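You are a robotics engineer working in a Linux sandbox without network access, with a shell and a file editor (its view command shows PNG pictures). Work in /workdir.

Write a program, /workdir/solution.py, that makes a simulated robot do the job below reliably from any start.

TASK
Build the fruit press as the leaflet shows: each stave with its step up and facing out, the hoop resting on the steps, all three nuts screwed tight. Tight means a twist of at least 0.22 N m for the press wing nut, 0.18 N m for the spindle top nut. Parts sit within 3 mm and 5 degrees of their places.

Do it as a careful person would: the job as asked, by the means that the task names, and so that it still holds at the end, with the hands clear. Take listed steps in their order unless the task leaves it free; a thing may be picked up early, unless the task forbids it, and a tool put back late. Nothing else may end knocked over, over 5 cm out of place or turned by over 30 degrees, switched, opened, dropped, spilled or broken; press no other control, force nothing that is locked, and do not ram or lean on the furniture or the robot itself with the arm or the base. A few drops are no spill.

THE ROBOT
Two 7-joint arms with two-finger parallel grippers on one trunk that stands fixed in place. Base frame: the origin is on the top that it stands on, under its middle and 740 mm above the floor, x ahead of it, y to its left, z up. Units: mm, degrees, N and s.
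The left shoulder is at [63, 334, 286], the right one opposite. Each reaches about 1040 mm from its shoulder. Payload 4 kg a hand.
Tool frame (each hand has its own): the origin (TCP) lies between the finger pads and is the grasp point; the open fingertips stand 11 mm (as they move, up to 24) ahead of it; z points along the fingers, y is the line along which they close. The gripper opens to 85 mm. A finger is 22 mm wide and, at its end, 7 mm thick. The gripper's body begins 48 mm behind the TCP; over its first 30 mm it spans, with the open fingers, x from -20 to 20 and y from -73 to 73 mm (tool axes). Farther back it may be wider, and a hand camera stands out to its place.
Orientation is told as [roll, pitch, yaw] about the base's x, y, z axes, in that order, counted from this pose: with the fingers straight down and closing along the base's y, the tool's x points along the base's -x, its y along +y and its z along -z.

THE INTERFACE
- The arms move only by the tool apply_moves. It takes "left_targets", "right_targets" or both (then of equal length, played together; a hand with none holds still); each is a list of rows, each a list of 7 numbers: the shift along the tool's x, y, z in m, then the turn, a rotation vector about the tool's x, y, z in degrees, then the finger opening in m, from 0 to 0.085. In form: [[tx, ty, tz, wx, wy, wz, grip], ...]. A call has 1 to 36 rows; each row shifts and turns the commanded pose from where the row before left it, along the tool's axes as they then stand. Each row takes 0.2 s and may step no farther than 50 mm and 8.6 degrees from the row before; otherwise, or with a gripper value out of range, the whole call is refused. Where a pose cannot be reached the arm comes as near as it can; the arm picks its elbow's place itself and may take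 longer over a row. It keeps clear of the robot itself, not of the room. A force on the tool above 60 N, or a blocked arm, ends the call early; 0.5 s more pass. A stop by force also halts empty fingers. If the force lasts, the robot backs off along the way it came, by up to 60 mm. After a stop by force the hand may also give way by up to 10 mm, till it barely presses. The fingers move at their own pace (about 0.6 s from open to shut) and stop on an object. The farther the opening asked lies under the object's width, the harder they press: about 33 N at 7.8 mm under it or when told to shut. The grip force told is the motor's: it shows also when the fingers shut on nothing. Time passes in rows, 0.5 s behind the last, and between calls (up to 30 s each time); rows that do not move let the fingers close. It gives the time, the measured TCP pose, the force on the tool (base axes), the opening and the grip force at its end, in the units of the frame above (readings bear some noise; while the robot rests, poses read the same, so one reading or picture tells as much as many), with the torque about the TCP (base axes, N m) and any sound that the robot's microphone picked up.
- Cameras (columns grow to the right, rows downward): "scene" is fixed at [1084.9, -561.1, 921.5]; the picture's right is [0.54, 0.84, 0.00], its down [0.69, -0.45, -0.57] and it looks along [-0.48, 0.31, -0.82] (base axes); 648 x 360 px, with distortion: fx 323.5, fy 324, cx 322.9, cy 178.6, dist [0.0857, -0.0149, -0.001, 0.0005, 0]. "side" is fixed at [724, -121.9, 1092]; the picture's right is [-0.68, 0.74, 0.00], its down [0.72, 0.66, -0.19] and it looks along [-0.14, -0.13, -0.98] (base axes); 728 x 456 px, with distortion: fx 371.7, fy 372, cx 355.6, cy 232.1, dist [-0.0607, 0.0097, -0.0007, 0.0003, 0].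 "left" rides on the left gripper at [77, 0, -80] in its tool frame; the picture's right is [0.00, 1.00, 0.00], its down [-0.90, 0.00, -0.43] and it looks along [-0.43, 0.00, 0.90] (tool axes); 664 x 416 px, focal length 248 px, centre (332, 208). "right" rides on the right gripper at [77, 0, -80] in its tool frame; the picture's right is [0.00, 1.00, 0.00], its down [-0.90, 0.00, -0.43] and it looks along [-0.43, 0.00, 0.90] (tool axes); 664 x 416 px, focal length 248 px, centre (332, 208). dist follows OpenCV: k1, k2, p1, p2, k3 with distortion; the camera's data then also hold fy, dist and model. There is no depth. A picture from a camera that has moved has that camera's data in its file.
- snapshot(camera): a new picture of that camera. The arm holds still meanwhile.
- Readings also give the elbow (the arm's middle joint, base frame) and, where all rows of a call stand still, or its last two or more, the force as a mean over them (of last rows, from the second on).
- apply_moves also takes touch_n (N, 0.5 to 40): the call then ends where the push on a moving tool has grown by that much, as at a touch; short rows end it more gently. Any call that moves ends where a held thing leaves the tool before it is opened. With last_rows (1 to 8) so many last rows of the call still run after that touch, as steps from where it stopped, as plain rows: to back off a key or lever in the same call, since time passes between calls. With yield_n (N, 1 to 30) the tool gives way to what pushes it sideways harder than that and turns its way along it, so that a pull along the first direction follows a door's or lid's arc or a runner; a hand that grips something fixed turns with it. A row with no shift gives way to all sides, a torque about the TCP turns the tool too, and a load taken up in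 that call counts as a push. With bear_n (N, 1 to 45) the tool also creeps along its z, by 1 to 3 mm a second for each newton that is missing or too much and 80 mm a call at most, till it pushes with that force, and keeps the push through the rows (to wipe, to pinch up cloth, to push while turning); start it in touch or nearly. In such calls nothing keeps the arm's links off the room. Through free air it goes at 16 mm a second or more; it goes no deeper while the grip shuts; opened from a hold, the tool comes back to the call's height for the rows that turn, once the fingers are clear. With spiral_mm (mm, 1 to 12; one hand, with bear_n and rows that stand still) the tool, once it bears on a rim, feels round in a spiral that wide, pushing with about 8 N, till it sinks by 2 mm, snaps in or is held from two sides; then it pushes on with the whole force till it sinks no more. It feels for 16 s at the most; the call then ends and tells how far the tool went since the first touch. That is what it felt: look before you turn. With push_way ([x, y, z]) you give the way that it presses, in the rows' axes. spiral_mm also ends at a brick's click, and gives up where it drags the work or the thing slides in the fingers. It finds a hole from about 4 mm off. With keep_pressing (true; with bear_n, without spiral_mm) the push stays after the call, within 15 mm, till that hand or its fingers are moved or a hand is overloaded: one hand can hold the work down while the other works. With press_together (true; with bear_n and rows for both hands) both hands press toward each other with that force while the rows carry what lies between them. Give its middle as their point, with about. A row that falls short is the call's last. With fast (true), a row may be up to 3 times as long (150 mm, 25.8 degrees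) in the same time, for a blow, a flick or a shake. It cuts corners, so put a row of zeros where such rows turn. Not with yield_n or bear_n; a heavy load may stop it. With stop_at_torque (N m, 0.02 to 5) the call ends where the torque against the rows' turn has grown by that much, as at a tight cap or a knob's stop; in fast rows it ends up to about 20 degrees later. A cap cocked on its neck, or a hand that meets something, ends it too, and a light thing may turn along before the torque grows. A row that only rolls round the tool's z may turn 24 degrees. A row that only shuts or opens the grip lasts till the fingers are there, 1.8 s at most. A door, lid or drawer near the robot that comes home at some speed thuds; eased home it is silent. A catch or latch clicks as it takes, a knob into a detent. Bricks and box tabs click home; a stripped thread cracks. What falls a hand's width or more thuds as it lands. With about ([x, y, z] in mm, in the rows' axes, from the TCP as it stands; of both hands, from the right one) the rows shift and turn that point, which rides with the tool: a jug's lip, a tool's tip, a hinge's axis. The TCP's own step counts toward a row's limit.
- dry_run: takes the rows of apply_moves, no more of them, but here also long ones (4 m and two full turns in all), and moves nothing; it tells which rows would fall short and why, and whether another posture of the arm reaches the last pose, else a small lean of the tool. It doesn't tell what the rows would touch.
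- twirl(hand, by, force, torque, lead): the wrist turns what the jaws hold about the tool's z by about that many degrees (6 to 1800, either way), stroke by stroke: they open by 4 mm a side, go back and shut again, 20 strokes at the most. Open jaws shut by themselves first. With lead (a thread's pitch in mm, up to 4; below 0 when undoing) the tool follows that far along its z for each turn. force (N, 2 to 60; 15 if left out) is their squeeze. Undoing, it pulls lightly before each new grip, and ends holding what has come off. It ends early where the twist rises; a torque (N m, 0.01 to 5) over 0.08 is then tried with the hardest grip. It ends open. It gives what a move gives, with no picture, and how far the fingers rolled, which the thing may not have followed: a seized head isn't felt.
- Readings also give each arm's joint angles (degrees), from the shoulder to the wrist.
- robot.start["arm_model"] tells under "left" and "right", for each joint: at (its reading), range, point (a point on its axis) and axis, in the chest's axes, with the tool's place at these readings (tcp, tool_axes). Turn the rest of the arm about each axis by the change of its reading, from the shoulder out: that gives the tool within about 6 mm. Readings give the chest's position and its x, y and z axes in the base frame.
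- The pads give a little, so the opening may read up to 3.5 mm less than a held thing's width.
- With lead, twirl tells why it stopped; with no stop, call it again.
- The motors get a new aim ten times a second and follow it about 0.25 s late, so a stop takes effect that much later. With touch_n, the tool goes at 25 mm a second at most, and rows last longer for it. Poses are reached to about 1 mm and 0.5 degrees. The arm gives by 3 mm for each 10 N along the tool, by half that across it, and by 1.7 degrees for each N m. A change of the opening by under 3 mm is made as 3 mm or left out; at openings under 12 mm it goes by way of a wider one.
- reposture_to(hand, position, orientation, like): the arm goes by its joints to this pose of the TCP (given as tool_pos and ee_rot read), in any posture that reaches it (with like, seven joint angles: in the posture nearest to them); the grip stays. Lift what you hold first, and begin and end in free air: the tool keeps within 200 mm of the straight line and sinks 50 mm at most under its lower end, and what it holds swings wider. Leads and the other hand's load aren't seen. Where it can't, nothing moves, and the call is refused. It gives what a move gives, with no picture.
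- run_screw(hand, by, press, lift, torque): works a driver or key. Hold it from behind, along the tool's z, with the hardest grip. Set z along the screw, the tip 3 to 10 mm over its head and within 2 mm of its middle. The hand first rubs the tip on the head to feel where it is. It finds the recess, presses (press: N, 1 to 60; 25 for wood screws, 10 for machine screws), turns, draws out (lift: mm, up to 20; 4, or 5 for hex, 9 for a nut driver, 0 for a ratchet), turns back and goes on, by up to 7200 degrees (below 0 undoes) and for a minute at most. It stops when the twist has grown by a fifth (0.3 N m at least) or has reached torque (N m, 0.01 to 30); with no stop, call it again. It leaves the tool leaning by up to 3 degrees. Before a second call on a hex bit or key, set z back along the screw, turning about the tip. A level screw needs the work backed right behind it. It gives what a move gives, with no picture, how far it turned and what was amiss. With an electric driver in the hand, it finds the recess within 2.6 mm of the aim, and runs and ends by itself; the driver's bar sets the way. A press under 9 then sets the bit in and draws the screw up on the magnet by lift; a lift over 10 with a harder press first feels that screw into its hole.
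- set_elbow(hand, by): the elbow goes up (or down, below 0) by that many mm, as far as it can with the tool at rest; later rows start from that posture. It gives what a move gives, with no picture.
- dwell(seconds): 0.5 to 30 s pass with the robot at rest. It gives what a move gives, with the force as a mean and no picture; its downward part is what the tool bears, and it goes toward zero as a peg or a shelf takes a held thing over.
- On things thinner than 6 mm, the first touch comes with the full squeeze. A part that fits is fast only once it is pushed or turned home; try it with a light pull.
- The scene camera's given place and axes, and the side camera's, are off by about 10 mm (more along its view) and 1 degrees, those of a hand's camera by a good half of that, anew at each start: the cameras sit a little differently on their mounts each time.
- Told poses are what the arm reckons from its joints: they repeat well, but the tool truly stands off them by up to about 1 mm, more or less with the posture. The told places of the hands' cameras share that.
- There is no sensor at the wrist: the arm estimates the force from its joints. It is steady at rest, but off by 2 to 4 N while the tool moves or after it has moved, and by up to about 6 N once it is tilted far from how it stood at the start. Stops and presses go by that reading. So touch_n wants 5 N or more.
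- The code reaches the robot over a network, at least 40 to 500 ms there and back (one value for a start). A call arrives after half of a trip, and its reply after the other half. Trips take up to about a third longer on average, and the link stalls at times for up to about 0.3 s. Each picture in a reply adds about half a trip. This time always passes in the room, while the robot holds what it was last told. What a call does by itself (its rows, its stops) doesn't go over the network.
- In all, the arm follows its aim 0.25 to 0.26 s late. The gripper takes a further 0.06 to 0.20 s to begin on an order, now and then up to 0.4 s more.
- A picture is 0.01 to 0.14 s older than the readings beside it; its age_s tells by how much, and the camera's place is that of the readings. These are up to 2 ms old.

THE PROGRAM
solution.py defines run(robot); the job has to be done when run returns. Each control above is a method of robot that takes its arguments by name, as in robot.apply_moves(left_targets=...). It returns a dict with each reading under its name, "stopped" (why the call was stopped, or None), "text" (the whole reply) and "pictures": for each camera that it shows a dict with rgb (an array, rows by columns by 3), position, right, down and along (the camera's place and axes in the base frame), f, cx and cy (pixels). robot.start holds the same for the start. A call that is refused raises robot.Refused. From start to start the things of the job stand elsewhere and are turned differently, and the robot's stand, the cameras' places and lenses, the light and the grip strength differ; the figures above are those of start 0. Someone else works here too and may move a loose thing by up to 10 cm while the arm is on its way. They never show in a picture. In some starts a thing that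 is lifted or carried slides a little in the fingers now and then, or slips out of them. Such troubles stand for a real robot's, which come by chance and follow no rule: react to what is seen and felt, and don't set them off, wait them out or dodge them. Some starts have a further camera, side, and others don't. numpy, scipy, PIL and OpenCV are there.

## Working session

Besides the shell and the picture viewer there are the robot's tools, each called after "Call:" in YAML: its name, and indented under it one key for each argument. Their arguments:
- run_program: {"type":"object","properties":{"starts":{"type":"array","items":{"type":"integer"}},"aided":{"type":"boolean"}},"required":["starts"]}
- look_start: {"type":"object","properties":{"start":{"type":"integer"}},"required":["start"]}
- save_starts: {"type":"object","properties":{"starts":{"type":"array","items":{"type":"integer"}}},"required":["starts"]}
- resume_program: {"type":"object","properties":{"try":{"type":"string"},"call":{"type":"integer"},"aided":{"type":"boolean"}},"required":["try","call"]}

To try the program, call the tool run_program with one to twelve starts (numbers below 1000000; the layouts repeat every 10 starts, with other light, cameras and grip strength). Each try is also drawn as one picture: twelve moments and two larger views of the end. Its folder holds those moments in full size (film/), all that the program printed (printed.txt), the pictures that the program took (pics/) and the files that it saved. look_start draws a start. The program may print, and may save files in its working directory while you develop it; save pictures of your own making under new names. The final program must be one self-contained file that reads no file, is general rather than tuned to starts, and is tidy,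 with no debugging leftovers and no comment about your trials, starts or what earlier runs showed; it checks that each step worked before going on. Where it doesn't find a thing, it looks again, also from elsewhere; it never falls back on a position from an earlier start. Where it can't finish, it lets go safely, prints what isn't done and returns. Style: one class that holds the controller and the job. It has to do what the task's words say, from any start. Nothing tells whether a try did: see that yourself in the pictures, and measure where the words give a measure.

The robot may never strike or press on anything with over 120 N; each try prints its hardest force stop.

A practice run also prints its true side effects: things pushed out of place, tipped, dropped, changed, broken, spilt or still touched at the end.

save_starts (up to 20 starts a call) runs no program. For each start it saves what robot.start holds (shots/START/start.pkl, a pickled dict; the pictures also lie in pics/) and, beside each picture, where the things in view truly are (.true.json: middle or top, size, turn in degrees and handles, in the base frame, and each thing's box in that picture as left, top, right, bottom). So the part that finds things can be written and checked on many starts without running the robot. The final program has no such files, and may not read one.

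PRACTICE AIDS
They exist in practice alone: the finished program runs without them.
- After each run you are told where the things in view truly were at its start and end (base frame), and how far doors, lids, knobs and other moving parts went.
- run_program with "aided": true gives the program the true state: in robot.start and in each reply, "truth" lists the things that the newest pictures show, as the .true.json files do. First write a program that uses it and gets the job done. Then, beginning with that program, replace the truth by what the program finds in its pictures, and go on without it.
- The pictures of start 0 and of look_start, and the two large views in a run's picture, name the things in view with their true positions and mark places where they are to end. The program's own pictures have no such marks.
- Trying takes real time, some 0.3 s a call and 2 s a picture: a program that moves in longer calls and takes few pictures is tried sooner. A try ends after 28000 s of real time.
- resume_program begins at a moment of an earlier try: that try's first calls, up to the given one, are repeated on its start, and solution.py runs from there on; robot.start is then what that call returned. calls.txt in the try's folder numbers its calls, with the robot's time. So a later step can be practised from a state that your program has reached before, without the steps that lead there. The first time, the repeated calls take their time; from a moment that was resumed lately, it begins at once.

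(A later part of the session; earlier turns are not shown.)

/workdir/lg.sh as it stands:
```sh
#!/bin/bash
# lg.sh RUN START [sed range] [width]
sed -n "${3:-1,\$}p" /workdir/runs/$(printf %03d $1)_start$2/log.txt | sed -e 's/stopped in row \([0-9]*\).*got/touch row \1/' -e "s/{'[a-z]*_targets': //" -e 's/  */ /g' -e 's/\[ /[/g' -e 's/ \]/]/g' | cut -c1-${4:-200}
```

```bash
cd /workdir; sed -n 1,420p src/e_control.py
```

```text
# ---------------------------------------------------------------- the controller and the job

class FruitPress:
    """Drives the robot, keeps track of where every thing lies, and builds the press.

    A step that goes wrong raises RuntimeError, after which the part is looked for and tried again.
    """

    def __init__(self, robot):
        self.robot = robot
        self.readings = robot.start
        self.arms = {hand: make_arm(robot.start, hand) for hand in HANDS}
        self.aims = {hand: self.tool(hand) for hand in HANDS}
        self.openings = dict.fromkeys(HANDS, WIDE)
        self.mounts = {hand: find_mount(make_view(robot.start["pictures"][hand])) for hand in HANDS}
        self.tables, self.dead_ends = {}, {hand: [] for hand in HANDS}
        self.hand, self.held, self.floor = "right", None, 0.0
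        self.base, self.rack, self.mat, self.leaflet = self.fixtures = make_fixtures()
        self.ring = make_ring()
        self.staves = [make_stave(self.rack, berth) for berth in RACK_SLOTS]
        self.upper_parts = [make_hoop(), make_plunger(), make_beam(self.rack), make_wing_nut(-POST_X),
                            make_wing_nut(POST_X), make_bar(), make_top_nut()]
        self.parts = [self.ring, *self.staves, *self.upper_parts]
        stand = make_thing("robot", stand_shape(self.arms.values()))
        stand.pose = np.eye(4)
        self.things = [stand, *self.fixtures, *self.parts]

    # ------------------------------------------------------------ readings and plain moves

    def reading(self, name, hand=None):
        return np.array(self.readings[f"{hand or self.hand}_{name}"], float)

    def tool(self, hand=None):
        roll, pitch, yaw = self.reading("ee_rot", hand)
        return shift(*self.reading("tool_pos", hand)) @ turn(Z, yaw) @ turn(Y, pitch) @ turn(X, roll) @ DOWN

    @property
    def aim(self):
        return self.aims[self.hand]

    @property
    def arm(self):
        return self.arms[self.hand]

    def call(self, control, **arguments):
        try:
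            reply = getattr(self.robot, control)(**arguments)
        except self.robot.Refused as refusal:
            raise RuntimeError(f"the robot refused: {refusal}") from refusal
        if "right_tool_pos" in reply:
            self.readings = reply
            if self.held:
                self.held.pose = self.tool() @ self.held.in_hand
        return reply

    def play(self, way, openings=None, **options):
        """Send the tool through these poses, one a row. Tells whether all rows ran."""
        openings = np.broadcast_to(self.openings[self.hand] if openings is None else openings, len(way))
        start = self.aim
        steps = [inverse(A) @ B for A, B in zip([start, *way], way)]
        rows = [[*map(float, S[:3, 3] / 1000), *map(float, rotation_vector(S)), float(opening) / 1000]
                for S, opening in zip(steps, openings)]
        for first in range(0, len(rows), 36):
            reply = self.call("apply_moves", **{f"{self.hand}_targets": rows[first:first + 36]}, **options)
            last = min(first + 36, len(rows)) - 1
            self.aims[self.hand], self.openings[self.hand] = way[last], float(openings[last])
            if reply["stopped"] or "out of reach" in reply["text"]:
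                self.aims[self.hand] = tool = self.tool()
                if "on the row's line" in reply["text"]:
                    line = through(start, way, stride=0.25, angle=0.25)
                    self.aims[self.hand] = min(line, key=lambda T: sum(apart(T, tool)))
                return False
        return True

    def slide(self, *poses, speed=120.0, **options):
        """Straight through these poses, at this many mm a second."""
        return self.play(through(self.aim, poses, stride=speed / 5), **options)

    def rise(self, height):
        return self.slide(within_reach(self.arm, lifted(self.aim, height)[None], NEAREST, FARTHEST)[0])

    def set_fingers(self, opening):
        return self.play([self.aim], opening)

    def squeeze(self, width):
        """Shut the fingers hard on a thing of this width. Tells whether they hold it."""
        return self.set_fingers(max(width - 11, 0)) and self.gripping(width)

    def gripping(self, width):
        return self.reading("finger_force") > 10 and -min(4.5, width - 1.5) < self.reading("finger_gap") - width < 2.5

    # ------------------------------------------------------------ keeping clear

    def gaps(self, balls, ignore=(), enough=20.0):
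        """For each set of balls, its least distance to the table and the things on it."""
        gaps = np.minimum((balls[..., 2] - balls[..., 3]).min(axis=1) - self.floor, enough)
        for thing in self.things:
            if thing.pose is not None and not any(thing is t for t in (self.held, *ignore)):
                gaps = np.minimum(gaps, gaps_to(thing.shape, thing.pose, balls, enough))
        return gaps

    def load_balls(self):
        """The working hand and what it holds, in the tool's frame."""
        balls = hand_balls(self.reading("finger_gap"))
        if self.held:
            balls = np.vstack([balls, place_balls(self.held.in_hand[None], outline_balls(self.held.shape))[0]])
        return balls

    def arm_gaps(self, hand, postures):
        """How far the arm keeps from the things, and arm and hand from the other arm, once that is idle."""
        def arm_and_hand(arm, postures):
            outline = np.array([(0, 0, z, 75) for z in (-40, -150, -250)] + [(60, 0, -130, 55)], float)
            return np.hstack([arm_balls(arm, postures), place_balls(arm_chain(arm, postures)[0], outline)])

        other = self.arms[OTHER[hand]]
        idle = self.reading("joint angles", OTHER[hand])[None] if hand == self.hand else rest_posture(other)
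        mine = arm_and_hand(self.arms[hand], postures)
        between = [np.linalg.norm(mine[..., :3] - ball[:3], axis=2) - mine[..., 3] - ball[3]
                   for ball in arm_and_hand(other, idle)[0]]
        return np.minimum(self.gaps(mine[:, 2:18], enough=30), np.min(between, axis=(0, 2)))

    def find_route(self, goal, then=(), swivel=np.inf):
        """A clear way of rows to the goal and on through `then`, that ends with the elbow swivelled no farther."""
        def clear(way):
            poses = through(start, way, stride=14, angle=4)
            away = (np.linalg.norm(poses[:, None, :2, 3] - ends[:, :2, 3], axis=2)
                    + 60 * np.linalg.norm(poses[:, None, :3, :3] - ends[:, :3, :3], axis=(2, 3)))
            return (self.gaps(place_balls(poses, balls)) >= np.minimum(margins + 0.2 * away, 14).min(axis=1)).all()

        arm, start, balls, posture = self.arm, self.aim, self.load_balls(), self.reading("joint angles")
        ends = np.array([start, goal])
        spans = np.linalg.norm(stretch(arm, ends), axis=1)
        margins = np.clip(self.gaps(place_balls(ends, balls)) - 1.5, (-np.inf, -1), 8)
        least_leeway = min(4, leeway(arm, posture[None])[0] - 1)
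        least_gap = min(8, self.arm_gaps(self.hand, posture[None])[0] - 6)
        detours = [(ends[:, 2, 3].max() + rise, aside) for aside in (0, 120, -120) for rise in (0, 45, 90, 140, 200, 270)]
        for (height, aside), long_way in product([(None, 0), *detours], (False, True)):
            if height is None:
                way = blend(start, goal, long_way=long_way)
            else:
                A, B = (lifted(T, height - T[2, 3]) for T in ends)
                level_leg = blend(A, B, long_way=long_way)
                bow = np.sin(np.linspace(0, np.pi, len(level_leg) + 1)[1:, None])
                level_leg[:, :3, 3] += aside * bow * unit(np.cross(Z, B[:3, 3] - A[:3, 3]))
                way = np.concatenate([blend(start, A), level_leg, blend(B, goal)])
            way = within_reach(arm, way, min(NEAREST + 15, *spans), max(FARTHEST - 15, *spans))
            way = through(start, [*way[:-1], goal], stride=48, angle=8.4)
            postures = track(arm, posture, [*way, *through(goal, [goal, *then])])
            if (leeway(arm, postures).min() > least_leeway and abs(postures[-1, 2]) < swivel
                    and self.arm_gaps(self.hand, postures).min() > least_gap and clear(way)):
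                return way
        return None

    def swing_to(self, posture):
        """Go by the joints to this posture, if that way is clear."""
        postures = np.linspace(self.reading("joint angles"), posture, 40)
        tools = arm_chain(self.arm, postures)[0]
        if (leeway(self.arm, postures[-1:])[0] < 5 or self.arm_gaps(self.hand, postures).min() < 8
                or self.gaps(place_balls(tools, self.load_balls()), enough=30).min() < 25):
            return False
        goal = tools[-1]
        angles = Rotation.from_matrix((goal @ DOWN)[:3, :3]).as_euler("ZYX", degrees=True)[::-1]
        try:
            reply = self.call("reposture_to", hand=self.hand, position=goal[:3, 3].tolist(),
                              orientation=angles.tolist(), like=posture.tolist())
        except RuntimeError:
            return False
        self.aims[self.hand] = goal if max(apart(goal, self.tool())) < 2 else self.tool()
        if reply["stopped"]:
            raise RuntimeError("the arm was stopped on its way")
        return True

    def raised(self, pose, height):
        """The pose, raised to this height at least and well within the arm's reach."""
        return within_reach(self.arm, lifted(pose, max(0, height - pose[2, 3]))[None], 300, 690)[0]

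    def travel(self, goal, opening=None, then=()):
        """Go to the goal through free air, in a posture from which the poses `then` can be reached."""
        def swing_above_goal(height):
            last, *back = [*then[::-1], goal, self.raised(goal, height)]
            return self.swing_to(track(self.arm, elbow_up(self.arm, last[None])[0], through(last, back))[-1])

        if max(apart(self.aim, self.tool())) > 3:
            self.aims[self.hand] = self.tool()
        if opening is not None and opening < self.openings[self.hand]:
            self.set_fingers(opening)
        way = self.find_route(goal, then, 35 if len(then) else 55)
        for height, swivel in ((150, 35), (250, 45), (340, 60), (420, 90)):
            if way is None and not any(swing_above_goal(h) for h in (180, 260, 340, 420)):
                up = self.find_route(self.raised(self.aim, height))
                if up is not None and not self.play(up):
                    raise RuntimeError("the hand was stopped on its way")
            if way is None:
                way = self.find_route(goal, then, swivel)
        if way is None:
            self.dead_ends[self.hand] += then[:1]
            raise RuntimeError("found no clear way for the hand")
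        if not self.play(way):
            raise RuntimeError("the hand was stopped on its way")
        if opening is not None and opening > self.openings[self.hand]:
            self.set_fingers(opening)

    def change_to(self, hand):
        """Put the working hand out of the way and go on with this one."""
        if hand != self.hand:
            self.travel(rest_pose(self.arm))
            self.swing_to(rest_posture(self.arm)[0])
            self.hand = hand

    # ------------------------------------------------------------ keeping track of the things

    def riders(self, thing):
        return [rider for rider in self.parts if rider.carrier is thing]

    def loaded(self, thing):
        """The shape of the thing and all that rides on it."""
        riders = [moved(rider.shape, rider.berth) for rider in self.riders(thing)]
        return join(thing.shape, *riders) if riders else thing.shape

    def set_pose(self, thing, pose):
        thing.pose = pose
        if thing.carrier:
            thing.berth = inverse(thing.carrier.pose) @ pose
        for rider in self.riders(thing):
            rider.pose = None if pose is None else pose @ rider.berth

    def known(self, thing):
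        """All else whose place is known."""
        return [t for t in self.things if t.pose is not None and t is not thing and t.carrier is not thing]

    def others(self, thing):
        return [(t.shape, t.pose) for t in self.known(thing)]

    def outline(self, things, margin):
        """Points that ring these things at this distance, seen from above."""
        points = np.vstack([corners(thing.shape, thing.pose)[:, :2] for thing in things])
        return (points[ConvexHull(points).vertices, None] + circle(margin, 8)).reshape(-1, 2)

    def refit(self, thing, views, spread, reaches=(5, 3, 2, 1.5), axes=None):
        """Bring the thing's pose in line with these views. Tells whether they show it there."""
        result = fit(self.loaded(thing), thing.pose, views, spread, reaches, self.others(thing), axes)
        if result.share > SEEN:
            self.set_pose(thing, result.pose)
        return result.share > SEEN

    # ------------------------------------------------------------ looking and finding

    def look(self):
        picture = self.call("snapshot", camera=self.hand)["pictures"][self.hand]
        view = make_view(picture, self.mounts[self.hand], self.tables.get(self.hand))
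        mask_fingers(view, self.reading("finger_gap"))
        return view

    def viewpoints(self, hand, point, eyes, views):
        """Tool poses that put the hand's camera at these eyes, each with its merit, the best first."""
        arm = self.arms[hand]
        tools = np.array([frame(eye, point - eye, heading(a)) for eye in eyes for a in range(0, 360, 30)])
        tools = tools @ turn(X, -6) @ inverse(CAMERA)
        spans = np.linalg.norm(stretch(arm, tools), axis=1)
        tools = tools[(tools[:, 2, 2] < -0.45) & (spans > NEAREST + 10) & (spans < FARTHEST)]
        if not len(tools):
            return []
        postures = elbow_up(arm, tools)
        sides = unit((tools @ CAMERA)[:, :3, 3] - point)
        merit = 40 * sides[:, 2] - 0.06 * np.abs(postures - self.reading("joint angles", hand)).sum(axis=1)
        for view in views:
            merit -= 60 * np.maximum(0.6 - np.linalg.norm(sides - unit(view.pose[:3, 3] - point), axis=1), 0)
        clear = ((leeway(arm, postures) > 12) & (self.arm_gaps(hand, postures) > 20)
                 & (self.gaps(place_balls(tools, hand_balls(WIDE)), enough=30) > 25))
        return [Record(hand=hand, pose=tools[i], merit=merit[i] - (0 if hand == self.hand else 25))
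                for i in sorted(np.nonzero(clear)[0], key=lambda i: -merit[i])[:3]]

    def peek(self, thing, point, reach, views=()):
        """Look at this point of the thing from about this far, and from another side than these views did."""
        sides = np.array([turn(heading(a), slant)[:3, 2] for a in range(0, 360, 30) for slant in (8, 22, 36, 50)])
        for eyes in (point + factor * reach * sides for factor in (1, 1.3, 1.7, 2.2)):
            for s, T in self.others(thing):
                free = [not hidden(s, T, eye, point[None])[0] for eye in eyes]
                eyes = eyes[free] if sum(free) > 3 else eyes
            places = [place for hand in HANDS for place in self.viewpoints(hand, point, eyes, views)]
            for place in sorted(places, key=lambda place: -place.merit):
                try:
                    self.change_to(place.hand)
                    self.travel(place.pose, WIDE)
                    return self.look()
                except RuntimeError as setback:
                    print(f"Looking from elsewhere: {setback}.")
        raise RuntimeError("found no place to look from")

    def two_views(self, thing, point, reach):
        first = self.peek(thing, point, reach)
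        return [first, self.peek(thing, point, reach, [first])]

    def overview(self, count, slew):
        """Pictures from high above, taken clear of whatever may stand on the table."""
        self.travel(self.raised(self.aim, 400))
        self.floor, views = UNSEEN_HEIGHT, []
        try:
            for pose in overview_poses(self.arm, slew)[:count]:
                try:
                    self.travel(pose, None if self.held else WIDE)
                    views.append(self.look())
                except RuntimeError as setback:
                    print(f"Leaving out a picture: {setback}.")
        finally:
            self.floor = 0.0
        if not views:
            raise RuntimeError("got no picture of the table")
        return views

    def find_fixtures(self, views):
        """Find the base, the rack, the mat and the leaflet, unless they still are where they were."""
        lost = [thing for thing in self.fixtures if thing.pose is None
                or fit(self.loaded(thing), thing.pose, views, (2, 2, 0, 0, 0, 1), (3, 2, 1.5)).share < FOUND]
        last_poses = [thing.pose for thing in lost]
        for thing in lost:
            self.set_pose(thing, None)
        for thing, last_pose in zip(lost, last_poses):
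            area = circle(650, x=500) if self.base.pose is None else self.outline([self.base], 450)
            known = [t for t in self.known(thing) if t is not self.held]
            fits = [match(thing, self.loaded(thing), point, thing.rests, views, self.others(thing))
                    for point in sightings(thing, views, area, thing.middle[2:], known)[:3]]
            self.set_pose(thing, likeliest(fits).pose if fits and likeliest(fits).share > SEEN else last_pose)

    def find_parts(self, views):
        """Get leads to all the parts that lie loose."""
        loose = [part for part in self.parts if not part.carrier and part is not self.held]
        for part in loose:
            part.pose, part.sure = None, False
        area = self.outline([self.base, self.rack, self.mat], 170)
        for part in loose:
            fits = []
            for point in sightings(part, views, area, part.middle[2] + np.array([2, 14]), self.known(part))[:12]:
                fits.append(match(part, part.shape, point, part.rests, views, self.others(part)))
                if fits[-1].share > CLEAR:
                    break
            fits.sort(key=lambda result: -result.share)
            part.leads = [settled(part, result.pose) for result in fits[:3]]
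            part.pose = part.leads[0] if fits and fits[0].share > FOUND else None

    def calibrate(self, views):
        """Settle how each hand's camera sits and what the table looks like to it, and find the fixtures."""
        def remount(hand, mount):
            self.mounts[hand] = mount
            for view in views[hand]:
                view.pose, view.table = view.told @ mount, self.tables[hand]

        for hand in HANDS:
            self.tables[hand] = table_shade(views[hand])
            remount(hand, middle_pose([self.mounts[hand], *map(find_mount, views[hand])]))
        self.find_fixtures(views["right"] + views["left"])
        landmarks = [thing for thing in (self.base, self.rack) if thing.pose is not None]
        for hand in HANDS * 2 if landmarks else ():
            for thing in landmarks:
                self.refit(thing, views["right"] + views["left"], (3, 3, 0, 0, 0, 1), (3, 2, 1.5))
            scene = join(*[moved(self.loaded(thing), thing.pose) for thing in landmarks])
            remount(hand, trim_mount(self.mounts[hand], views[hand], scene))

    def first_survey(self):
        """Raise both hands, look over the table with each, and find all the things."""
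        for self.hand in HANDS:
            self.travel(self.raised(self.aim, 400))
        views = {"left": self.overview(2, 0)}
        self.change_to("right")
        views["right"] = self.overview(6, 0)
        self.calibrate(views)
        views = views["right"] + views["left"]
        for slew in (15, -15, None):
            missing = [thing.name for thing in self.fixtures if thing.pose is None]
            if not missing:
                return self.find_parts(views)
            if slew:
                views = self.overview(6, slew)
                self.find_fixtures(views)
        raise RuntimeError(f"cannot find the {' and the '.join(missing)}")

    def survey(self, slew=0.0, closer=False):
        """Look over the table again."""
        views = self.overview(6, slew)
        self.find_fixtures(views)
        if closer:
            for thing in (self.rack, self.base, self.mat):
                views += self.two_views(thing, middle_of(thing), 300)
        self.find_parts(views)

    def examine(self, part, lead, again=True):
        """Look closely for the part at or near the lead. Tells whether it is there."""
        def best_match(point, *fits):
            for turns in (part.rests, part.tumbles):
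                fits += (match(part, part.shape, point, turns, views, self.others(part)),)
                if likeliest(fits).share > CLEAR and part.girth > 20:
                    break
            return likeliest(fits)

        part.carrier, part.pose, point = None, lead, middle_of(part, lead)
        views = self.two_views(part, point, min(115 + 2 * np.ptp(corners(part.shape), axis=0).max() / 2, 260))
        best = best_match(point, fit(part.shape, lead, views, (3, 3, 2, 5, 5, 5), others=self.others(part)))
        if best.share < CLEAR:
            heights = part.middle[2] + np.array([4, 16, 30])
            points = sightings(part, views, circle(130, 24, *point[:2]), heights, self.known(part))
            best = likeliest([best, *map(best_match, points[:2])])
        if again and best.share > SEEN and distance(middle_of(part, best.pose), point) > 25:
            return self.examine(part, settled(part, best.pose), False)
        part.sure = best.share > FOUND
        part.pose = settled(part, best.pose) if part.sure else None
        return part.sure

    def locate(self, part):
        """Follow the leads to the part, and get new ones while it is not found."""
        for slew, closer in ((0, False), (15, True), (None, False)):
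            while part.leads:
                if self.examine(part, part.leads.pop(0)):
                    part.leads = []
                    return
            if slew is not None:
                self.survey(slew, closer)
                part.leads = [part.pose] if part.carrier else part.leads
        raise RuntimeError("it is nowhere to be seen")
```

```bash
cd /workdir; sed -n 420,807p src/e_control.py; cat src/z_run.py
```

```text
        raise RuntimeError("it is nowhere to be seen")

    # ------------------------------------------------------------ choosing grips

    def rate_grips(self, hand, part, poses, grips, lift):
        """How well each grip suits the part at each pose, when the hand comes and goes straight up and down."""
        arm = self.arms[hand]
        tools = (poses[:, None] @ np.array([grip.pose for grip in grips])).reshape(-1, 4, 4)
        which_pose, which_grip = np.divmod(np.arange(len(tools)), len(grips))
        tilts = np.degrees(np.arccos(np.clip(-tools[:, 2, 2], -1, 1)))
        live = np.nonzero(tilts < 73)[0]
        for height in (0, lift):
            span = np.linalg.norm(stretch(arm, lifted(tools[live], height)), axis=1)
            live = live[(span > NEAREST) & (span < FARTHEST)]
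        scores = np.full(len(tools), -np.inf)
        for some in np.array_split(live, len(live) // 3000 + 1) if len(live) else ():
            postures = [elbow_up(arm, tools[some])]
            for height in np.linspace(0, lift, int(lift / 50) + 2)[1:]:
                postures.append(follow(arm, postures[-1], lifted(tools[some], height)))
            free = np.min([leeway(arm, q) for q in postures], axis=0)
            clear = (free > 7) & (self.arm_gaps(hand, postures[0]) > 20)
            scores[some[clear]] = np.minimum(free[clear], 30) * 0.08
        scores -= np.array([grip.cost for grip in grips])[which_grip] + tilts * 0.025
        for dead_end in self.dead_ends[hand]:
            scores -= 4 * (np.linalg.norm((tools - dead_end) * (60, 60, 60, 1), axis=(1, 2)) < 45)
        room = np.full(len(tools), 5.0)
        for width, opening in {(grip.width, grip.opening) for grip in grips}:
            alike = np.array([(grip.width, grip.opening) == (width, opening) for grip in grips])[which_grip]
            alike = np.nonzero(alike & (scores > -np.inf))[0]
            shut, closing, wide = (hand_balls(gap) for gap in (width, width + 4, opening))
            rising = [(height, wide, 0.5) for height in np.linspace(0, lift, int(lift / 14) + 2)]
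            for some in np.array_split(alike, len(alike) // 1500 + 1):
                for height, balls, from_part in [(0, shut, None), (0, closing, -0.3), *rising]:
                    some = some[room[some] > 1.5]
                    raised = lifted(tools[some], height)
                    if balls is not closing:
                        room[some] = np.minimum(room[some], self.gaps(place_balls(raised, balls), [part], 5))
                    if from_part is not None and height < 60:
                        local = place_balls(inverse(poses)[which_pose[some]] @ raised, balls)
                        room[some[gaps_to(part.shape, np.eye(4), local, 2) < from_part]] = 0
        return np.where(room > 1.5, scores + np.sqrt(np.maximum(room, 0)) * 2 - 4.5, -np.inf).reshape(len(poses), -1)

    def rate_places(self, hand, part, places, usable, lift=LIFT):
        """For each place and usable grip, the best score among the part's twins, and that twin's pose."""
        poses = np.array(places)[:, None] @ part.twins
        scores = np.full((*poses.shape[:2], len(part.grips)), -np.inf)
        grips = [grip for grip, use in zip(part.grips, usable) if use]
        for some in np.array_split(np.arange(len(poses)), min(scores.size // 50000 + 1, len(poses))) if grips else ():
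            rated = self.rate_grips(hand, part, poses[some].reshape(-1, 4, 4), grips, lift)
            scores[np.ix_(some, range(len(part.twins)), usable)] = rated.reshape(len(some), len(part.twins), -1)
        scores -= 0 if hand == self.hand else 2.5
        return Record(scores=scores.max(axis=1), poses=poses[np.arange(len(poses))[:, None], scores.argmax(axis=1)])

    def spots(self, part):
        """Bare places amid the things on the table, where a part can be set down and gripped anew."""
        outline = np.vstack([(0, 0), self.outline([self.rack, self.mat, self.leaflet], 0)])
        points = grid(450, 20) + self.base.pose[:3, 3]
        points = points[outside(outline, points) < -15]
        balls = np.array([[(x, y, z, 0) for z in (4, 60, 120)] for x, y, _ in points])
        room = np.min([gaps_to(s, T, balls, 130) for s, T in self.others(part)], axis=0)
        spans = np.array([np.linalg.norm(points[:, :2] - arm.points[1, :2], axis=1) for arm in self.arms.values()])
        unease = np.maximum(np.abs(spans - 480) - 60, 0)
        merit = np.where(room > part.radius + 12, room, -np.inf) - np.linalg.norm(points - part.pose[:3, 3], axis=1) / 50
        return points[list({int((merit - 0.4 * u).argmax()) for u in (*unease, unease.max(axis=0))})]

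    def stops(self, part):
        """The poses in which the part can be laid by, and what each of them costs."""
        cradles = [self.rack.pose @ T for T in part.cradles]
        cradles = [T for T in cradles if self.gaps(np.array([[(*T[:2, 3], 45, 20)]]), [part, self.rack])[0] > 15]
        places = np.array(cradles + [shift(*spot) @ stand for spot in self.spots(part) for stand in part.stands])
        costs = [angle_between(T[:3, 2], Z) / 8 + (10 if i >= len(cradles) else 0) for i, T in enumerate(places)]
        return places, np.array(costs)

    def plan(self, part):
        """The best move toward the part's seat: straight there, or to a stop on the way for a new grip."""
        def best_move(places, worths, final):
            scores = np.array([picks[hand].scores + places[hand].scores + worths for hand in HANDS])
            h, where, g = np.unravel_index(scores.argmax(), scores.shape)
            return Record(score=scores.max(), hand=HANDS[h], grip=part.grips[g], final=final,
                          source=picks[HANDS[h]].poses[0, g], target=places[HANDS[h]].poses[where, g])

        def usable(rated, worths):
            """For each hand, the best three grips of each kind."""
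            scores = {hand: (rated[hand].scores + worths).max(axis=0) for hand in HANDS}
            return {hand: np.array([score > -np.inf and (scores[hand][kinds == kind] > score).sum() < 3
                                    for score, kind in zip(scores[hand], kinds)]) for hand in HANDS}

        def rate(places, usable, lift=LIFT):
            return {hand: self.rate_places(hand, part, places, usable[hand], lift) for hand in HANDS}

        ways = np.array([(grip.width, *grip.pose[:3, 2], *grip.pose[:3, 0]) for grip in part.grips]).round(2)
        kinds = np.unique(ways, axis=0, return_inverse=True)[1].ravel()
        finals = dict.fromkeys(HANDS, np.array([grip.final for grip in part.grips]))
        anyhow = dict.fromkeys(HANDS, np.ones(len(part.grips), bool))
        picks = rate([part.pose], anyhow)
        goals = rate(self.base.pose @ part.seat @ spun(30 if part.torque else 180, 180), finals, part.lift)
        move, worths = best_move(goals, 0, True), 0
        places, costs = self.stops(part) if move.score < -7 else ((), ())
        if len(places):
            stops = rate(places, usable(picks, 0))
            for _ in range(3):
                onward = rate(places, usable(goals, worths))
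                worths = np.max([(onward[hand].scores + (goals[hand].scores + worths).max(axis=0)).max(axis=1)
                                 for hand in HANDS], axis=0)[:, None] - costs[:, None]
                move = max(move, best_move(stops, worths, False), key=lambda move: move.score)
                best = np.argsort(-worths[:, 0])[:8]
                if move.score > -np.inf:
                    break
                goals, worths = rate(places[best], anyhow), worths[best]
        if move.score == -np.inf:
            part.sure, part.leads = False, [part.pose]
            raise RuntimeError("no grip brings it to its place")
        return move

    def deal_staves(self):
        """Give each slot the stave that a hand can best bring to it. Returns them in the order of the slots."""
        def scores(stave, lift):
            finals = np.array([grip.final for grip in stave.grips])
            return [self.rate_places(hand, stave, [stave.pose], finals, lift).scores[0] for hand in HANDS]

        picks, sets, seats = [scores(stave, LIFT) for stave in self.staves], [], self.ring.seat @ SLOTS
        for stave, seat in zip(self.staves, seats):
            stave.pose = self.base.pose @ seat
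            sets.append(scores(stave, stave.lift))
        self.set_pose(self.rack, self.rack.pose)
        best = (np.array(sets)[:, None] + np.array(picks)).max(axis=(2, 3))
        staves = [self.staves[i] for i in linear_sum_assignment(np.exp(-np.maximum(best, -30) / 2))[1]]
        for stave, seat in zip(staves, seats):
            stave.seat = seat
        return staves

    # ------------------------------------------------------------ taking, carrying and setting down

    def grasp(self, at, grip):
        """Go down to this tool pose with open fingers and shut them. Tells whether they hold something."""
        arrived = self.slide(lifted(at, LIFT), at, touch_n=10) or distance(self.aim[:3, 3], at[:3, 3]) < 3
        if arrived and self.squeeze(grip.width):
            return True
        self.set_fingers(grip.opening)
        self.rise(45)
        return False

    def fetch(self, part, move):
        """See that the part lies where it should, take it and lift it."""
        grip, at = move.grip, move.source @ move.grip.pose
        self.change_to(move.hand)
        self.set_pose(part, move.source)
        self.travel(within_reach(self.arm, lifted(at, 55)[None], NEAREST, FARTHEST)[0], grip.opening, then=[at])
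        view, part.sure = self.look(), False
        if part.carrier and not self.refit(part.carrier, [view], (3, 3, 0, 0, 0, 1)):
            raise RuntimeError("the rack is not where it was seen")
        spin = 0 if is_round(part) and abs(part.pose[2, 2]) > 0.9 else 3
        if not self.refit(part, [view], (3, 3, 0.2, 1, 1, spin), axes=shift(*middle_of(part))):
            raise RuntimeError("it is not where it was seen")
        at, part.leads = part.pose @ grip.pose, [part.pose]
        if not self.grasp(at, grip):
            grip.cost += 2
            raise RuntimeError("the fingers did not get hold of it")
        off = inverse(self.tool()) @ at
        part.in_hand = shift(off[0, 3], 0, off[2, 3]) @ turn(Y, rotation_vector(off)[1]) @ inverse(grip.pose)
        self.held, part.carrier, part.grip, part.source = part, None, grip, part.pose
        if not self.slide(lifted(at, LIFT)):
            raise RuntimeError("it did not come up with the hand")
        self.check_hold(self.look())

    def check_hold(self, view):
        """See how the part lies in the fingers, in which it may have slid."""
        part, tool = self.held, self.tool()
        if not self.gripping(part.grip.width):
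            raise RuntimeError("it slipped out of the fingers")
        spread, others = (1, 0.5, 0.4, 1, 2, 1), self.others(part)
        best = fit(part.shape, part.pose, [view], spread, (5, 3, 2, 1.5), others, tool)
        tilted = [tool @ turn(Y, angle) @ part.in_hand for angle in range(-24, 25, 4)]
        slid = search(part.shape, tilted, grid(14, 1.5)[:, [0, 2, 1]] @ tool[:3, :3].T, [view], 2, spread, others, 3, tool)
        if slid.share > best.share + 0.08:
            best = slid
        if best.share > SEEN:
            part.pose, part.in_hand = best.pose, inverse(tool) @ best.pose

    def carry_to(self, pose):
        """The tool pose that brings the held part to this pose."""
        return pose @ inverse(self.held.in_hand)

    def let_go(self, pose, height):
        """Open the fingers and rise, leaving the part at about this pose."""
        part, self.held = self.held, None
        part.pose, part.leads = pose, [pose]
        self.set_fingers(part.grip.opening)
        self.rise(height)

    def set_down(self, target):
        berth = inverse(self.rack.pose) @ target
        self.travel(self.carry_to(lifted(target, LIFT)), then=[self.carry_to(target)])
        view = self.look()
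        self.check_hold(view)
        self.refit(self.rack, [view], (1, 1, 0, 0, 0, 0.3))
        target = self.rack.pose @ berth
        self.slide(self.carry_to(lifted(target, 15)), self.carry_to(lifted(target, -3)), touch_n=6)
        self.let_go(target, 40)

    def recover(self):
        """After a setback, put back what the fingers still hold, or else note where it fell."""
        part = self.held
        if part and self.gripping(part.grip.width):
            self.rise(LIFT)
            self.set_down(part.source)
        elif part:
            self.let_go(grounded(part.shape, part.pose, MAT_TOP), LIFT)

    # ------------------------------------------------------------ fitting the parts

    def align(self, part):
        """In one picture, see the held part and the press round its seat. Tells whether the press is there."""
        view = self.look()
        self.check_hold(view)
        if not self.refit(self.base, [view], (3, 3, 0, 0, 0, 1), (8, 5, 3, 2, 1.5)):
            return False
        spot = lifted(part.seat, part.first_touch)
        near = cropped(self.loaded(self.base), spot[:3, 3], part.radius + 45)
        result = fit(near, self.base.pose, [view], (1, 1, 0, 0, 0, 0.3), (3, 2, 1.5), self.others(self.base),
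                     self.base.pose @ spot)
        if result.share > SEEN:
            self.set_pose(self.base, result.pose)
        return True

    def lower(self, goal):
        """Lower the held part to the goal, feeling round for the way in wherever it lands too high."""
        part = self.held
        tries = [np.zeros(3)] + [1.3 * r * heading(a + 45 * r) for r in (1, 2) for a in range(0, 360, 90 // r)]
        centre, height, tried = np.zeros(3), part.first_touch, 0
        self.slide(self.carry_to(lifted(goal, height + 3)), speed=60)
        while tried < len(tries) and self.gripping(part.grip.width):
            swivel = about(goal[:3, 3], turn(Z, (0, 1, -1)[tried % 3] * (2.5 if part.name == "bar" else 0)))
            below = shift(*centre + tries[tried]) @ swivel @ goal
            self.slide(self.carry_to(lifted(below, height + 2.5)), self.carry_to(lifted(below, -2)), touch_n=12)
            reached = part.pose[2, 3] - goal[2, 3]
            if reached < 4:
                return True
            if reached < height - 1.5:
                centre, tried = (part.pose - goal)[:3, 3] * (1, 1, 0), 0
            else:
                tried += 1
            height = min(height, reached)
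            self.slide(lifted(self.aim, 2.5))
        return False

    def land(self, goal):
        """Set the held nut on its stud, rubbing it round on the tip till it drops on."""
        nut = self.held
        self.slide(self.carry_to(lifted(goal, nut.first_touch + 3)), speed=60)
        for radius in (1.2, 2.0, 2.8, None):
            self.slide(self.carry_to(goal), touch_n=6, speed=20)
            height = nut.pose[2, 3] - goal[2, 3]
            if height < nut.first_touch - 3.5 or not radius:
                return 2.5 < height < nut.first_touch - 3.5
            pressed = lifted(self.aim, -1.5)
            rubs = [shift(*radius * min(1, 0.4 + a / 600) * heading(a)) @ pressed for a in range(0, 720, 40)]
            self.play([pressed, *rubs, pressed])

    def first_of_stroke(self, tools):
        """Which of these tool poses leaves the wrist the most room for half a turn."""
        return np.abs(elbow_up(self.arm, np.array(tools) @ turn(Z, 90))[:, 6]).argmin()

    def fit_in(self, part, target):
        """Carry the held part over the press and lower it into its seat, or a nut onto its stud."""
        if part.torque:
            targets = target @ spun(10)
            target = targets[self.first_of_stroke(self.carry_to(targets))]
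        berth = inverse(self.base.pose) @ target
        for _ in range(3):
            at = self.carry_to(self.base.pose @ berth)
            self.travel(lifted(at, part.lift), then=[at, *stroke(at)] if part.torque else [at])
            if not self.align(part):
                self.survey()
                continue
            self.slide(self.carry_to(lifted(self.base.pose @ berth, part.first_touch + 18)),
                       self.carry_to(lifted(self.base.pose @ berth, part.first_touch + 8)), speed=80)
            self.align(part)
            goal = self.base.pose @ berth
            if self.gaps(place_balls(self.carry_to(goal)[None], hand_balls(part.grip.width)))[0] < -1:
                break
            if self.land(goal) if part.torque else self.lower(goal):
                return goal
            if not self.slide(lifted(self.aim, goal[2, 3] + part.lift - part.pose[2, 3]), speed=60):
                break
        raise RuntimeError("it does not go into its place")

    def screw(self, nut):
        """Run the nut that the fingers hold down its stud by half turns, and tighten it."""
        grip, seat, self.held = turning_grip(nut), self.base.pose @ nut.seat, None
        height = nut.pose[2, 3] - seat[2, 3]
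        start = frame(seat[:3, 3] + grip.pose[:3, 3], -Z, self.aim[:3, 0])
        for _ in range(int(2 * height / THREAD_PITCH) + 4):
            way = [about(seat[:3, 3], turn(Z, -a)) @ self.aim for a in np.linspace(0, 180, 23)[1:]]
            if not self.play(way, stop_at_torque=0.3) or not self.gripping(grip.width):
                break
            height = max(height - THREAD_PITCH / 2, 0)
            back = [lifted(start, height) @ turn(Z, a) for a in np.linspace(180, 0, 9)]
            way = [self.aim, *blend(self.aim, back[0]), *back[1:], back[-1]]
            if not self.play(way, [grip.opening] * (len(way) - 1) + [grip.width - 11]) or not self.gripping(grip.width):
                break
        self.set_fingers(grip.opening)
        for by in (90, 360, 720):
            reply = self.call("twirl", hand=self.hand, by=by, force=30, lead=THREAD_PITCH, torque=nut.torque)
            self.aims[self.hand], self.openings[self.hand] = self.tool(), float(self.reading("finger_gap"))
            nut.tight = "rose to the torque asked for" in reply["text"]
            if nut.tight or reply["stopped"]:
                break
        nut.pose = frame(seat[:3, 3], Z, self.aim[:3, 1])
        nut.sure, nut.leads = False, [nut.pose]
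        self.set_fingers(grip.opening)
        self.rise(45)

    def take_up_turning(self, nut):
        """Grip a nut that sits on its stud."""
        grip, nut.sure, nut.leads = turning_grip(nut), False, [nut.pose]
        upright = frame((*(self.base.pose @ nut.seat)[:2, 3], nut.pose[2, 3]), Z, nut.pose[:3, 0])
        tools = upright @ nut.twins @ grip.pose
        at = tools[self.first_of_stroke(tools)]
        self.travel(lifted(at, LIFT), grip.opening, then=[at, *stroke(at)])
        if not self.grasp(at, grip):
            raise RuntimeError("the fingers did not get hold of it")

    def misplaced(self, part):
        """How far the part is from its seat: sideways, upward, and in degrees of tilt."""
        seat = self.base.pose @ part.seat
        off = middle_of(part) - middle_of(part, seat)
        return np.hypot(*off[:2]), off[2], min(angle_between(T[:3, 2], Z) for T in part.pose @ part.twins)

    def advance(self, part):
        """Take the part one move nearer to being in its place."""
        if not part.sure:
            self.locate(part)
        aside, above, tilt = self.misplaced(part)
        if max(aside, abs(above)) < 3 and tilt < 5 and part.tight:
            part.carrier = self.base
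            self.set_pose(part, min(self.base.pose @ part.seat @ part.twins, key=lambda T: sum(apart(T, part.pose)))
                          if not part.torque else frame((self.base.pose @ part.seat)[:3, 3], Z, part.pose[:3, 0]))
        elif part.torque and aside < 5 and abs(above) < part.first_touch:
            self.take_up_turning(part)
            self.screw(part)
        else:
            part.tight = not part.torque
            move = self.plan(part)
            self.fetch(part, move)
            if not move.final:
                return self.set_down(move.target)
            goal = self.fit_in(part, move.target)
            if part.torque:
                return self.screw(part)
            self.let_go(goal, 55)
            part.sure = self.refit(part, [self.look()], (1, 1, 1, 1, 1, 0))
            part.sure = part.sure and max(np.abs(self.misplaced(part))) < 3

    def install(self, part):
        for _ in range(12):
            try:
                self.advance(part)
            except RuntimeError as setback:
                print(f"Setback with the {part.name}: {setback}.")
                self.recover()
            if part.carrier is self.base:
                return
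        raise RuntimeError(f"the {part.name} would not go in")

    # ------------------------------------------------------------ the job

    def clear_away(self):
        """Set down whatever is still held, and take the hand out of the way."""
        if self.held:
            self.slide(grounded(self.held.shape, self.held.pose) @ inverse(self.held.in_hand), touch_n=6)
            self.let_go(self.held.pose, 55)
        self.travel(rest_pose(self.arm))

    def build(self):
        try:
            self.first_survey()
            self.install(self.ring)
            for part in [*self.deal_staves(), *self.upper_parts]:
                self.install(part)
        except RuntimeError as trouble:
            print(f"Giving up: {trouble}.")
        try:
            self.clear_away()
        except RuntimeError as trouble:
            print(f"The hand is not back at rest: {trouble}.")
        left = [part.name for part in self.parts if part.carrier is not self.base]
        print(f"Not in place: {', '.join(left)}." if left else "The press is built and its three nuts are tight.")


def run(robot):
    FruitPress(robot).build()
```

```bash
cd /workdir; cat harness.py tool.py
```

```text
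# ---------------------------------------------------------------- dev harness
import json, pickle, time, os, sys, builtins, warnings, traceback, resource
warnings.simplefilter("ignore")
np.set_printoptions(precision=1, suppress=True, linewidth=200)
T0=time.time(); LOG=open('log.txt','w')
def print(*a,**k):
    k.pop('flush',None); builtins.print(*a,file=LOG,flush=True,**k)
    if os.getcwd().startswith('/tmp/fake') or str(a[0]).startswith(('Setback','Giving','Not in','The ','Leaving','Looking','CRASH')): builtins.print(*a,**k)
def show(T): return 'None' if T is None else f'{np.round(T[:3,3],1).tolist()} rpy {np.round(Rotation.from_matrix(T[:3,:3]).as_euler("xyz",degrees=True),1).tolist()}'
def delta(A,B): return f'{np.round((B-A)[:3,3],1).tolist()} {np.round(rotation_vector(B@inverse(A)),1).tolist()}'
fit0,match0,search0=fit,match,search
def fit(s,T,views,spread,*a,**k):
    r=fit0(s,T,views,spread,*a,**k); f=sys._getframe(1); who=f.f_code.co_name
    if who in('refit','align','check_hold','examine'):
        t=f.f_locals.get('thing') or f.f_locals.get('part')
        print(f'      {who} {t.name} {r.share:.2f} n{r.count} by {delta(T,r.pose)}')
        if who=='refit' and t.name=='stave' and sys._getframe(2).f_code.co_name=='fetch':
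            print(f'        facing margin {r.share-fit0(s,r.pose@turn(Z,180),views,spread,*a,**k).share:.2f}')
    return r
def search(s,poses,*a,**k):
    r=search0(s,poses,*a,**k); f=sys._getframe(1)
    if f.f_code.co_name=='check_hold':
        b=f.f_locals['best']; T=f.f_locals['tool']
        if r.share>b.share+.04: print(f'      slid? {r.share:.2f} in tool {delta(inverse(T)@f.f_locals["part"].pose,inverse(T)@r.pose)}')
    return r
def match(thing,s,point,turns,views,others):
    t=time.time(); r=match0(thing,s,point,turns,views,others)
    print(f'      match {thing.name} near {np.round(point).astype(int).tolist()} {len(turns)}t {r.share:.2f} n{r.count} {show(r.pose)} {time.time()-t:.1f}s'); return r
class Dev(FruitPress):
    n = 0; nv = 0
    def call(self, control, **k):
        self.n += 1
        try: r = super().call(control, **k)
        except RuntimeError as e: self.n -= 1; print('REFUSED',control,e); raise
        if control != 'snapshot':
            extra = [l for l in r['text'].split('\n') if l and not l.startswith(('left_', 'right_', 'clock', 'chest')) and 'joints allow' not in l and not l.startswith(('hardest','stops so'))]
            o = {a: (len(b) if 'targets' in a else b) for a, b in k.items() if a not in ('like','hand','position','orientation')}
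            R = self.reading; f=sys._getframe(1); who=[]
            while f and len(who)<2:
                if f.f_code.co_name not in('play','slide','call','<genexpr>','swing_above_goal'): who.append(f.f_code.co_name)
                f=f.f_back
            print(f"#{self.n} t{r.get('clock')} {self.hand[0]} {who[1]}.{who[0]}", *o.values(), 'at', R('tool_pos'), R('ee_rot'), 'F', R('wrist_force'), 'Tz', R('ft_torque')[2], 'gap', R('finger_gap'), R('finger_force'), 'J', R('joint angles').round().astype(int), *(['\n      >>', extra] if extra else []))
        else:
            c = k['camera']; P = r['pictures'][c]; name = f'v{self.nv:03d}'; self.nv += 1
            cv2.imwrite(name + '.png', P['rgb'][:, :, ::-1])
            d = {k: (v.tolist() if hasattr(v, 'tolist') else v) for k, v in P.items() if k != 'rgb'}
            d['state'] = {k: v for k, v in self.readings.items() if k.startswith(('left_', 'right_'))}
            d['truth'] = r.get('truth'); d['hand'] = c; d['mount'] = self.mounts[c].tolist(); d['table']=np.asarray(self.tables.get(c,np.zeros(3))).tolist()
            d['things'] = [(t.name, t.pose.tolist()) for t in self.things if t.pose is not None]
            json.dump(d, open(name + '.json', 'w'))
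            print(f'#{self.n} snap {name}')
        return r
    def plan(self,part):
        t=time.time(); m=super().plan(part); g=m.grip
        print(f'PLAN {part.name} {m.hand} final {m.final} score {m.score:.1f} w{g.width} grip {show(g.pose@DOWN)} tilt {angle_between((m.source@g.pose)[:3,2],-Z):.0f}->{angle_between((m.target@g.pose)[:3,2],-Z):.0f} to {show(m.target)} {time.time()-t:.1f}s'); return m
    def examine(self,part,lead,again=True):
        r=super().examine(part,lead,again); print('EXAMINED',part.name,r,show(part.pose)); return r
    def find_parts(self,views):
        super().find_parts(views); print('WORLD',*[f'\n   {t.name} {show(t.pose)}' for t in self.things[1:] if t.name!='stave'])
    def lower(self,goal):
        n=self.n; r=super().lower(goal); print('LOWERED',self.held.name,r,'calls',self.n-n,delta(goal,self.held.pose)); return r
    def land(self,goal):
        n=self.n; r=super().land(goal); print('LANDED',self.held.name,r,'calls',self.n-n,delta(goal,self.held.pose)); return r
    def misplaced(self,part):
        r=super().misplaced(part)
        if r[0]<10: print('   off seat',part.name,np.array(r))
        return r
    def install(self,part):
        self.save(part); super().install(part)
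    def advance(self,part):
        self.save(part,False); super().advance(part)
    KEYS=('pose','berth','seat','leads','sure','tight')
    def save(self,part,loud=True):
        I=lambda t:None if t is None else [i for i,x in enumerate(self.things) if x is t][0]
        pickle.dump(dict(things=[({k:vars(t)[k] for k in self.KEYS if k in vars(t)},I(t.carrier)) for t in self.things],part=I(part),**{k:vars(self)[k] for k in ('aims','openings','hand','mounts','tables','n')}),open(f'at{self.n}.pkl','wb'))
        if loud: print(f'==== {part.name}: call {self.n}, t{self.readings["clock"]}, real {time.time()-T0:.0f} s, cpu {time.process_time():.0f} s, {resource.getrusage(resource.RUSAGE_SELF).ru_maxrss>>10} MB')
    def restore(self,run,n):
        d=pickle.load(open(f'/workdir/runs/{run}/at{n}.pkl','rb'))
        for t,(v,c) in zip(self.things,d.pop('things')): vars(t).update(v); t.carrier=None if c is None else self.things[c]
        part=self.things[d.pop('part')]; vars(self).update(d); return part
def run(robot):
    d=Dev(robot)
    try: job(d)
    except Exception: print('CRASH',traceback.format_exc())
    print('==== end',d.readings['clock'],f'real {time.time()-T0:.0f} cpu {time.process_time():.0f}')
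def job(d): d.build()
"""offline helpers for the logged pictures"""
import sys, json, os, types, numpy as np, cv2, glob
S=types.ModuleType('S'); exec(compile(''.join(open(f).read() for f in sorted(glob.glob('/workdir/src/[a-y]_*.py'))),'src','exec'),S.__dict__)
globals().update({k:v for k,v in vars(S).items() if not k.startswith('__')})
np.set_printoptions(precision=1,suppress=True,linewidth=200)
def show(T): return 'None' if T is None else f'{np.round(T[:3,3],1).tolist()} rpy {np.round(Rotation.from_matrix(T[:3,:3]).as_euler("xyz",degrees=True),1).tolist()}'
def delta(A,B): return f'{np.round((B-A)[:3,3],1).tolist()} {np.round(rotation_vector(B@inverse(A)),1).tolist()}'
_f=make_fixtures(); TH={t.name:t for t in [*_f,make_ring(),make_stave(_f[1],RACK_SLOTS[0]),make_hoop(),make_plunger(),make_beam(_f[1]),make_wing_nut(82),make_bar(),make_top_nut()]}
def rd(run,start): return f'/workdir/runs/{run:03d}_start{start}'
def load(run,start,n):
    p=f'{rd(run,start)}/v{n:03d}'; d=json.load(open(p+'.json')); d['rgb']=np.ascontiguousarray(cv2.imread(p+'.png')[:,:,::-1])
    v=make_view(d,np.array(d['mount']),np.array(d['table'],np.float32)); v.state=d['state']; v.hand=d['hand']; v.gap=d['state'][v.hand+'_finger_gap']; mask_fingers(v,v.gap)
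    v.things=[(n,np.array(T)) for n,T in d['things'] if n!='robot']; v.tool=v.told@inverse(CAMERA); return v
def draw(v,items=None,centre=None,half=None,zoom=3,gain=1.0):
    items=[(TH[n].shape,T) for n,T in v.things] if items is None else items
    H,W=v.rgb.shape[:2]; x0,y0,x1,y1=0,0,W,H
    if centre is not None:
        c=project(v,np.array(centre,float)) if len(centre)==3 else np.array(centre); hx,hy=(half,half) if np.isscalar(half) else half
        x0,y0=int(np.clip(c[0]-hx,0,W-2*hx)),int(np.clip(c[1]-hy,0,H-2*hy)); x1,y1=x0+2*hx,y0+2*hy
    im=cv2.resize(np.clip(v.rgb[y0:y1,x0:x1,::-1]*gain,0,255).astype(np.uint8),None,fx=zoom,fy=zoom,interpolation=cv2.INTER_CUBIC)
    for i,(s,T) in enumerate(items):
        P,_=visible_edges(s,T,v.pose[:3,3],[o for j,o in enumerate(items) if j!=i] if len(items)>3 else ()); px=project(v,place(T,P))
        for p in px[in_sight(v,px)] if len(px) else (): cv2.circle(im,tuple(np.int32((p+.5-(x0,y0))*zoom)),1 if zoom>1.5 else 0,[(0,255,0),(255,0,255),(255,255,0)][i%3 if len(items)<4 else 0],-1)
    return im
def sheet(ims,cols,name='/tmp/o.png'):
    h,w=max(i.shape[0] for i in ims),max(i.shape[1] for i in ims); rows=-(-len(ims)//cols); o=np.zeros((rows*h,cols*w,3),np.uint8)
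    for k,i in enumerate(ims): o[k//cols*h:k//cols*h+i.shape[0],k%cols*w:k%cols*w+i.shape[1]]=i
    cv2.imwrite(name,o)
def held(v,name): return min((T for n,T in v.things if n==name),key=lambda T:distance(middle_of(TH[name],T),v.tool[:3,3]))
import re
def episodes(run,start,name):
    """per hold: picture numbers of the check_holds, and the log lines"""
    out=[]; cur=None; last=None
    for l in open(rd(run,start)+'/log.txt'):
        if l.startswith('PLAN'):
            cur=Record(name=' '.join(l.split()[1:3]).replace(' right','').replace(' left',''),plan=l,views=[],lines=[]); out.append(cur)
        m=re.search(r'snap v(\d+)',l)
        if m: last=int(m.group(1))
        if cur:
            cur.lines.append(l)
            if 'check_hold' in l and l.startswith('      '): cur.views.append(last)
    return [e for e in out if e.name==name and e.views]
def tool_of(line):
    a=[np.array(x.split(),float) for x in re.findall(r'\[([-\d. ]+)\]',line.split(' at ')[1])[:2]]
    return shift(*a[0])@turn(Z,a[1][2])@turn(Y,a[1][1])@turn(X,a[1][0])@DOWN
```

```bash
cd /workdir; grep -n "====" runs/020_start30/log.txt | tail -8; n=$(grep -n "==== wing nut" runs/020_start30/log.txt | head -1 | cut -d: -f1); ./lg.sh 20 30 "$n,\$p" 230 | grep -v "screw\.\|advance.screw" | head -150
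```

```text
609:==== stave: call 335, t561.4, real 744 s, cpu 81 s, 199 MB
640:==== stave: call 350, t582.4, real 769 s, cpu 83 s, 199 MB
673:==== hoop: call 366, t615.7, real 805 s, cpu 85 s, 199 MB
711:==== plunger: call 387, t647.3, real 842 s, cpu 89 s, 199 MB
784:==== beam: call 428, t735.8, real 941 s, cpu 106 s, 199 MB
816:==== wing nut: call 444, t763.3, real 973 s, cpu 108 s, 199 MB
949:==== wing nut: call 534, t1083.5, real 1530 s, cpu 185 s, 285 MB
1098:==== end 1565.3 real 2845 cpu 1145sed: -e expression #1, char 7: extra characters after command
```

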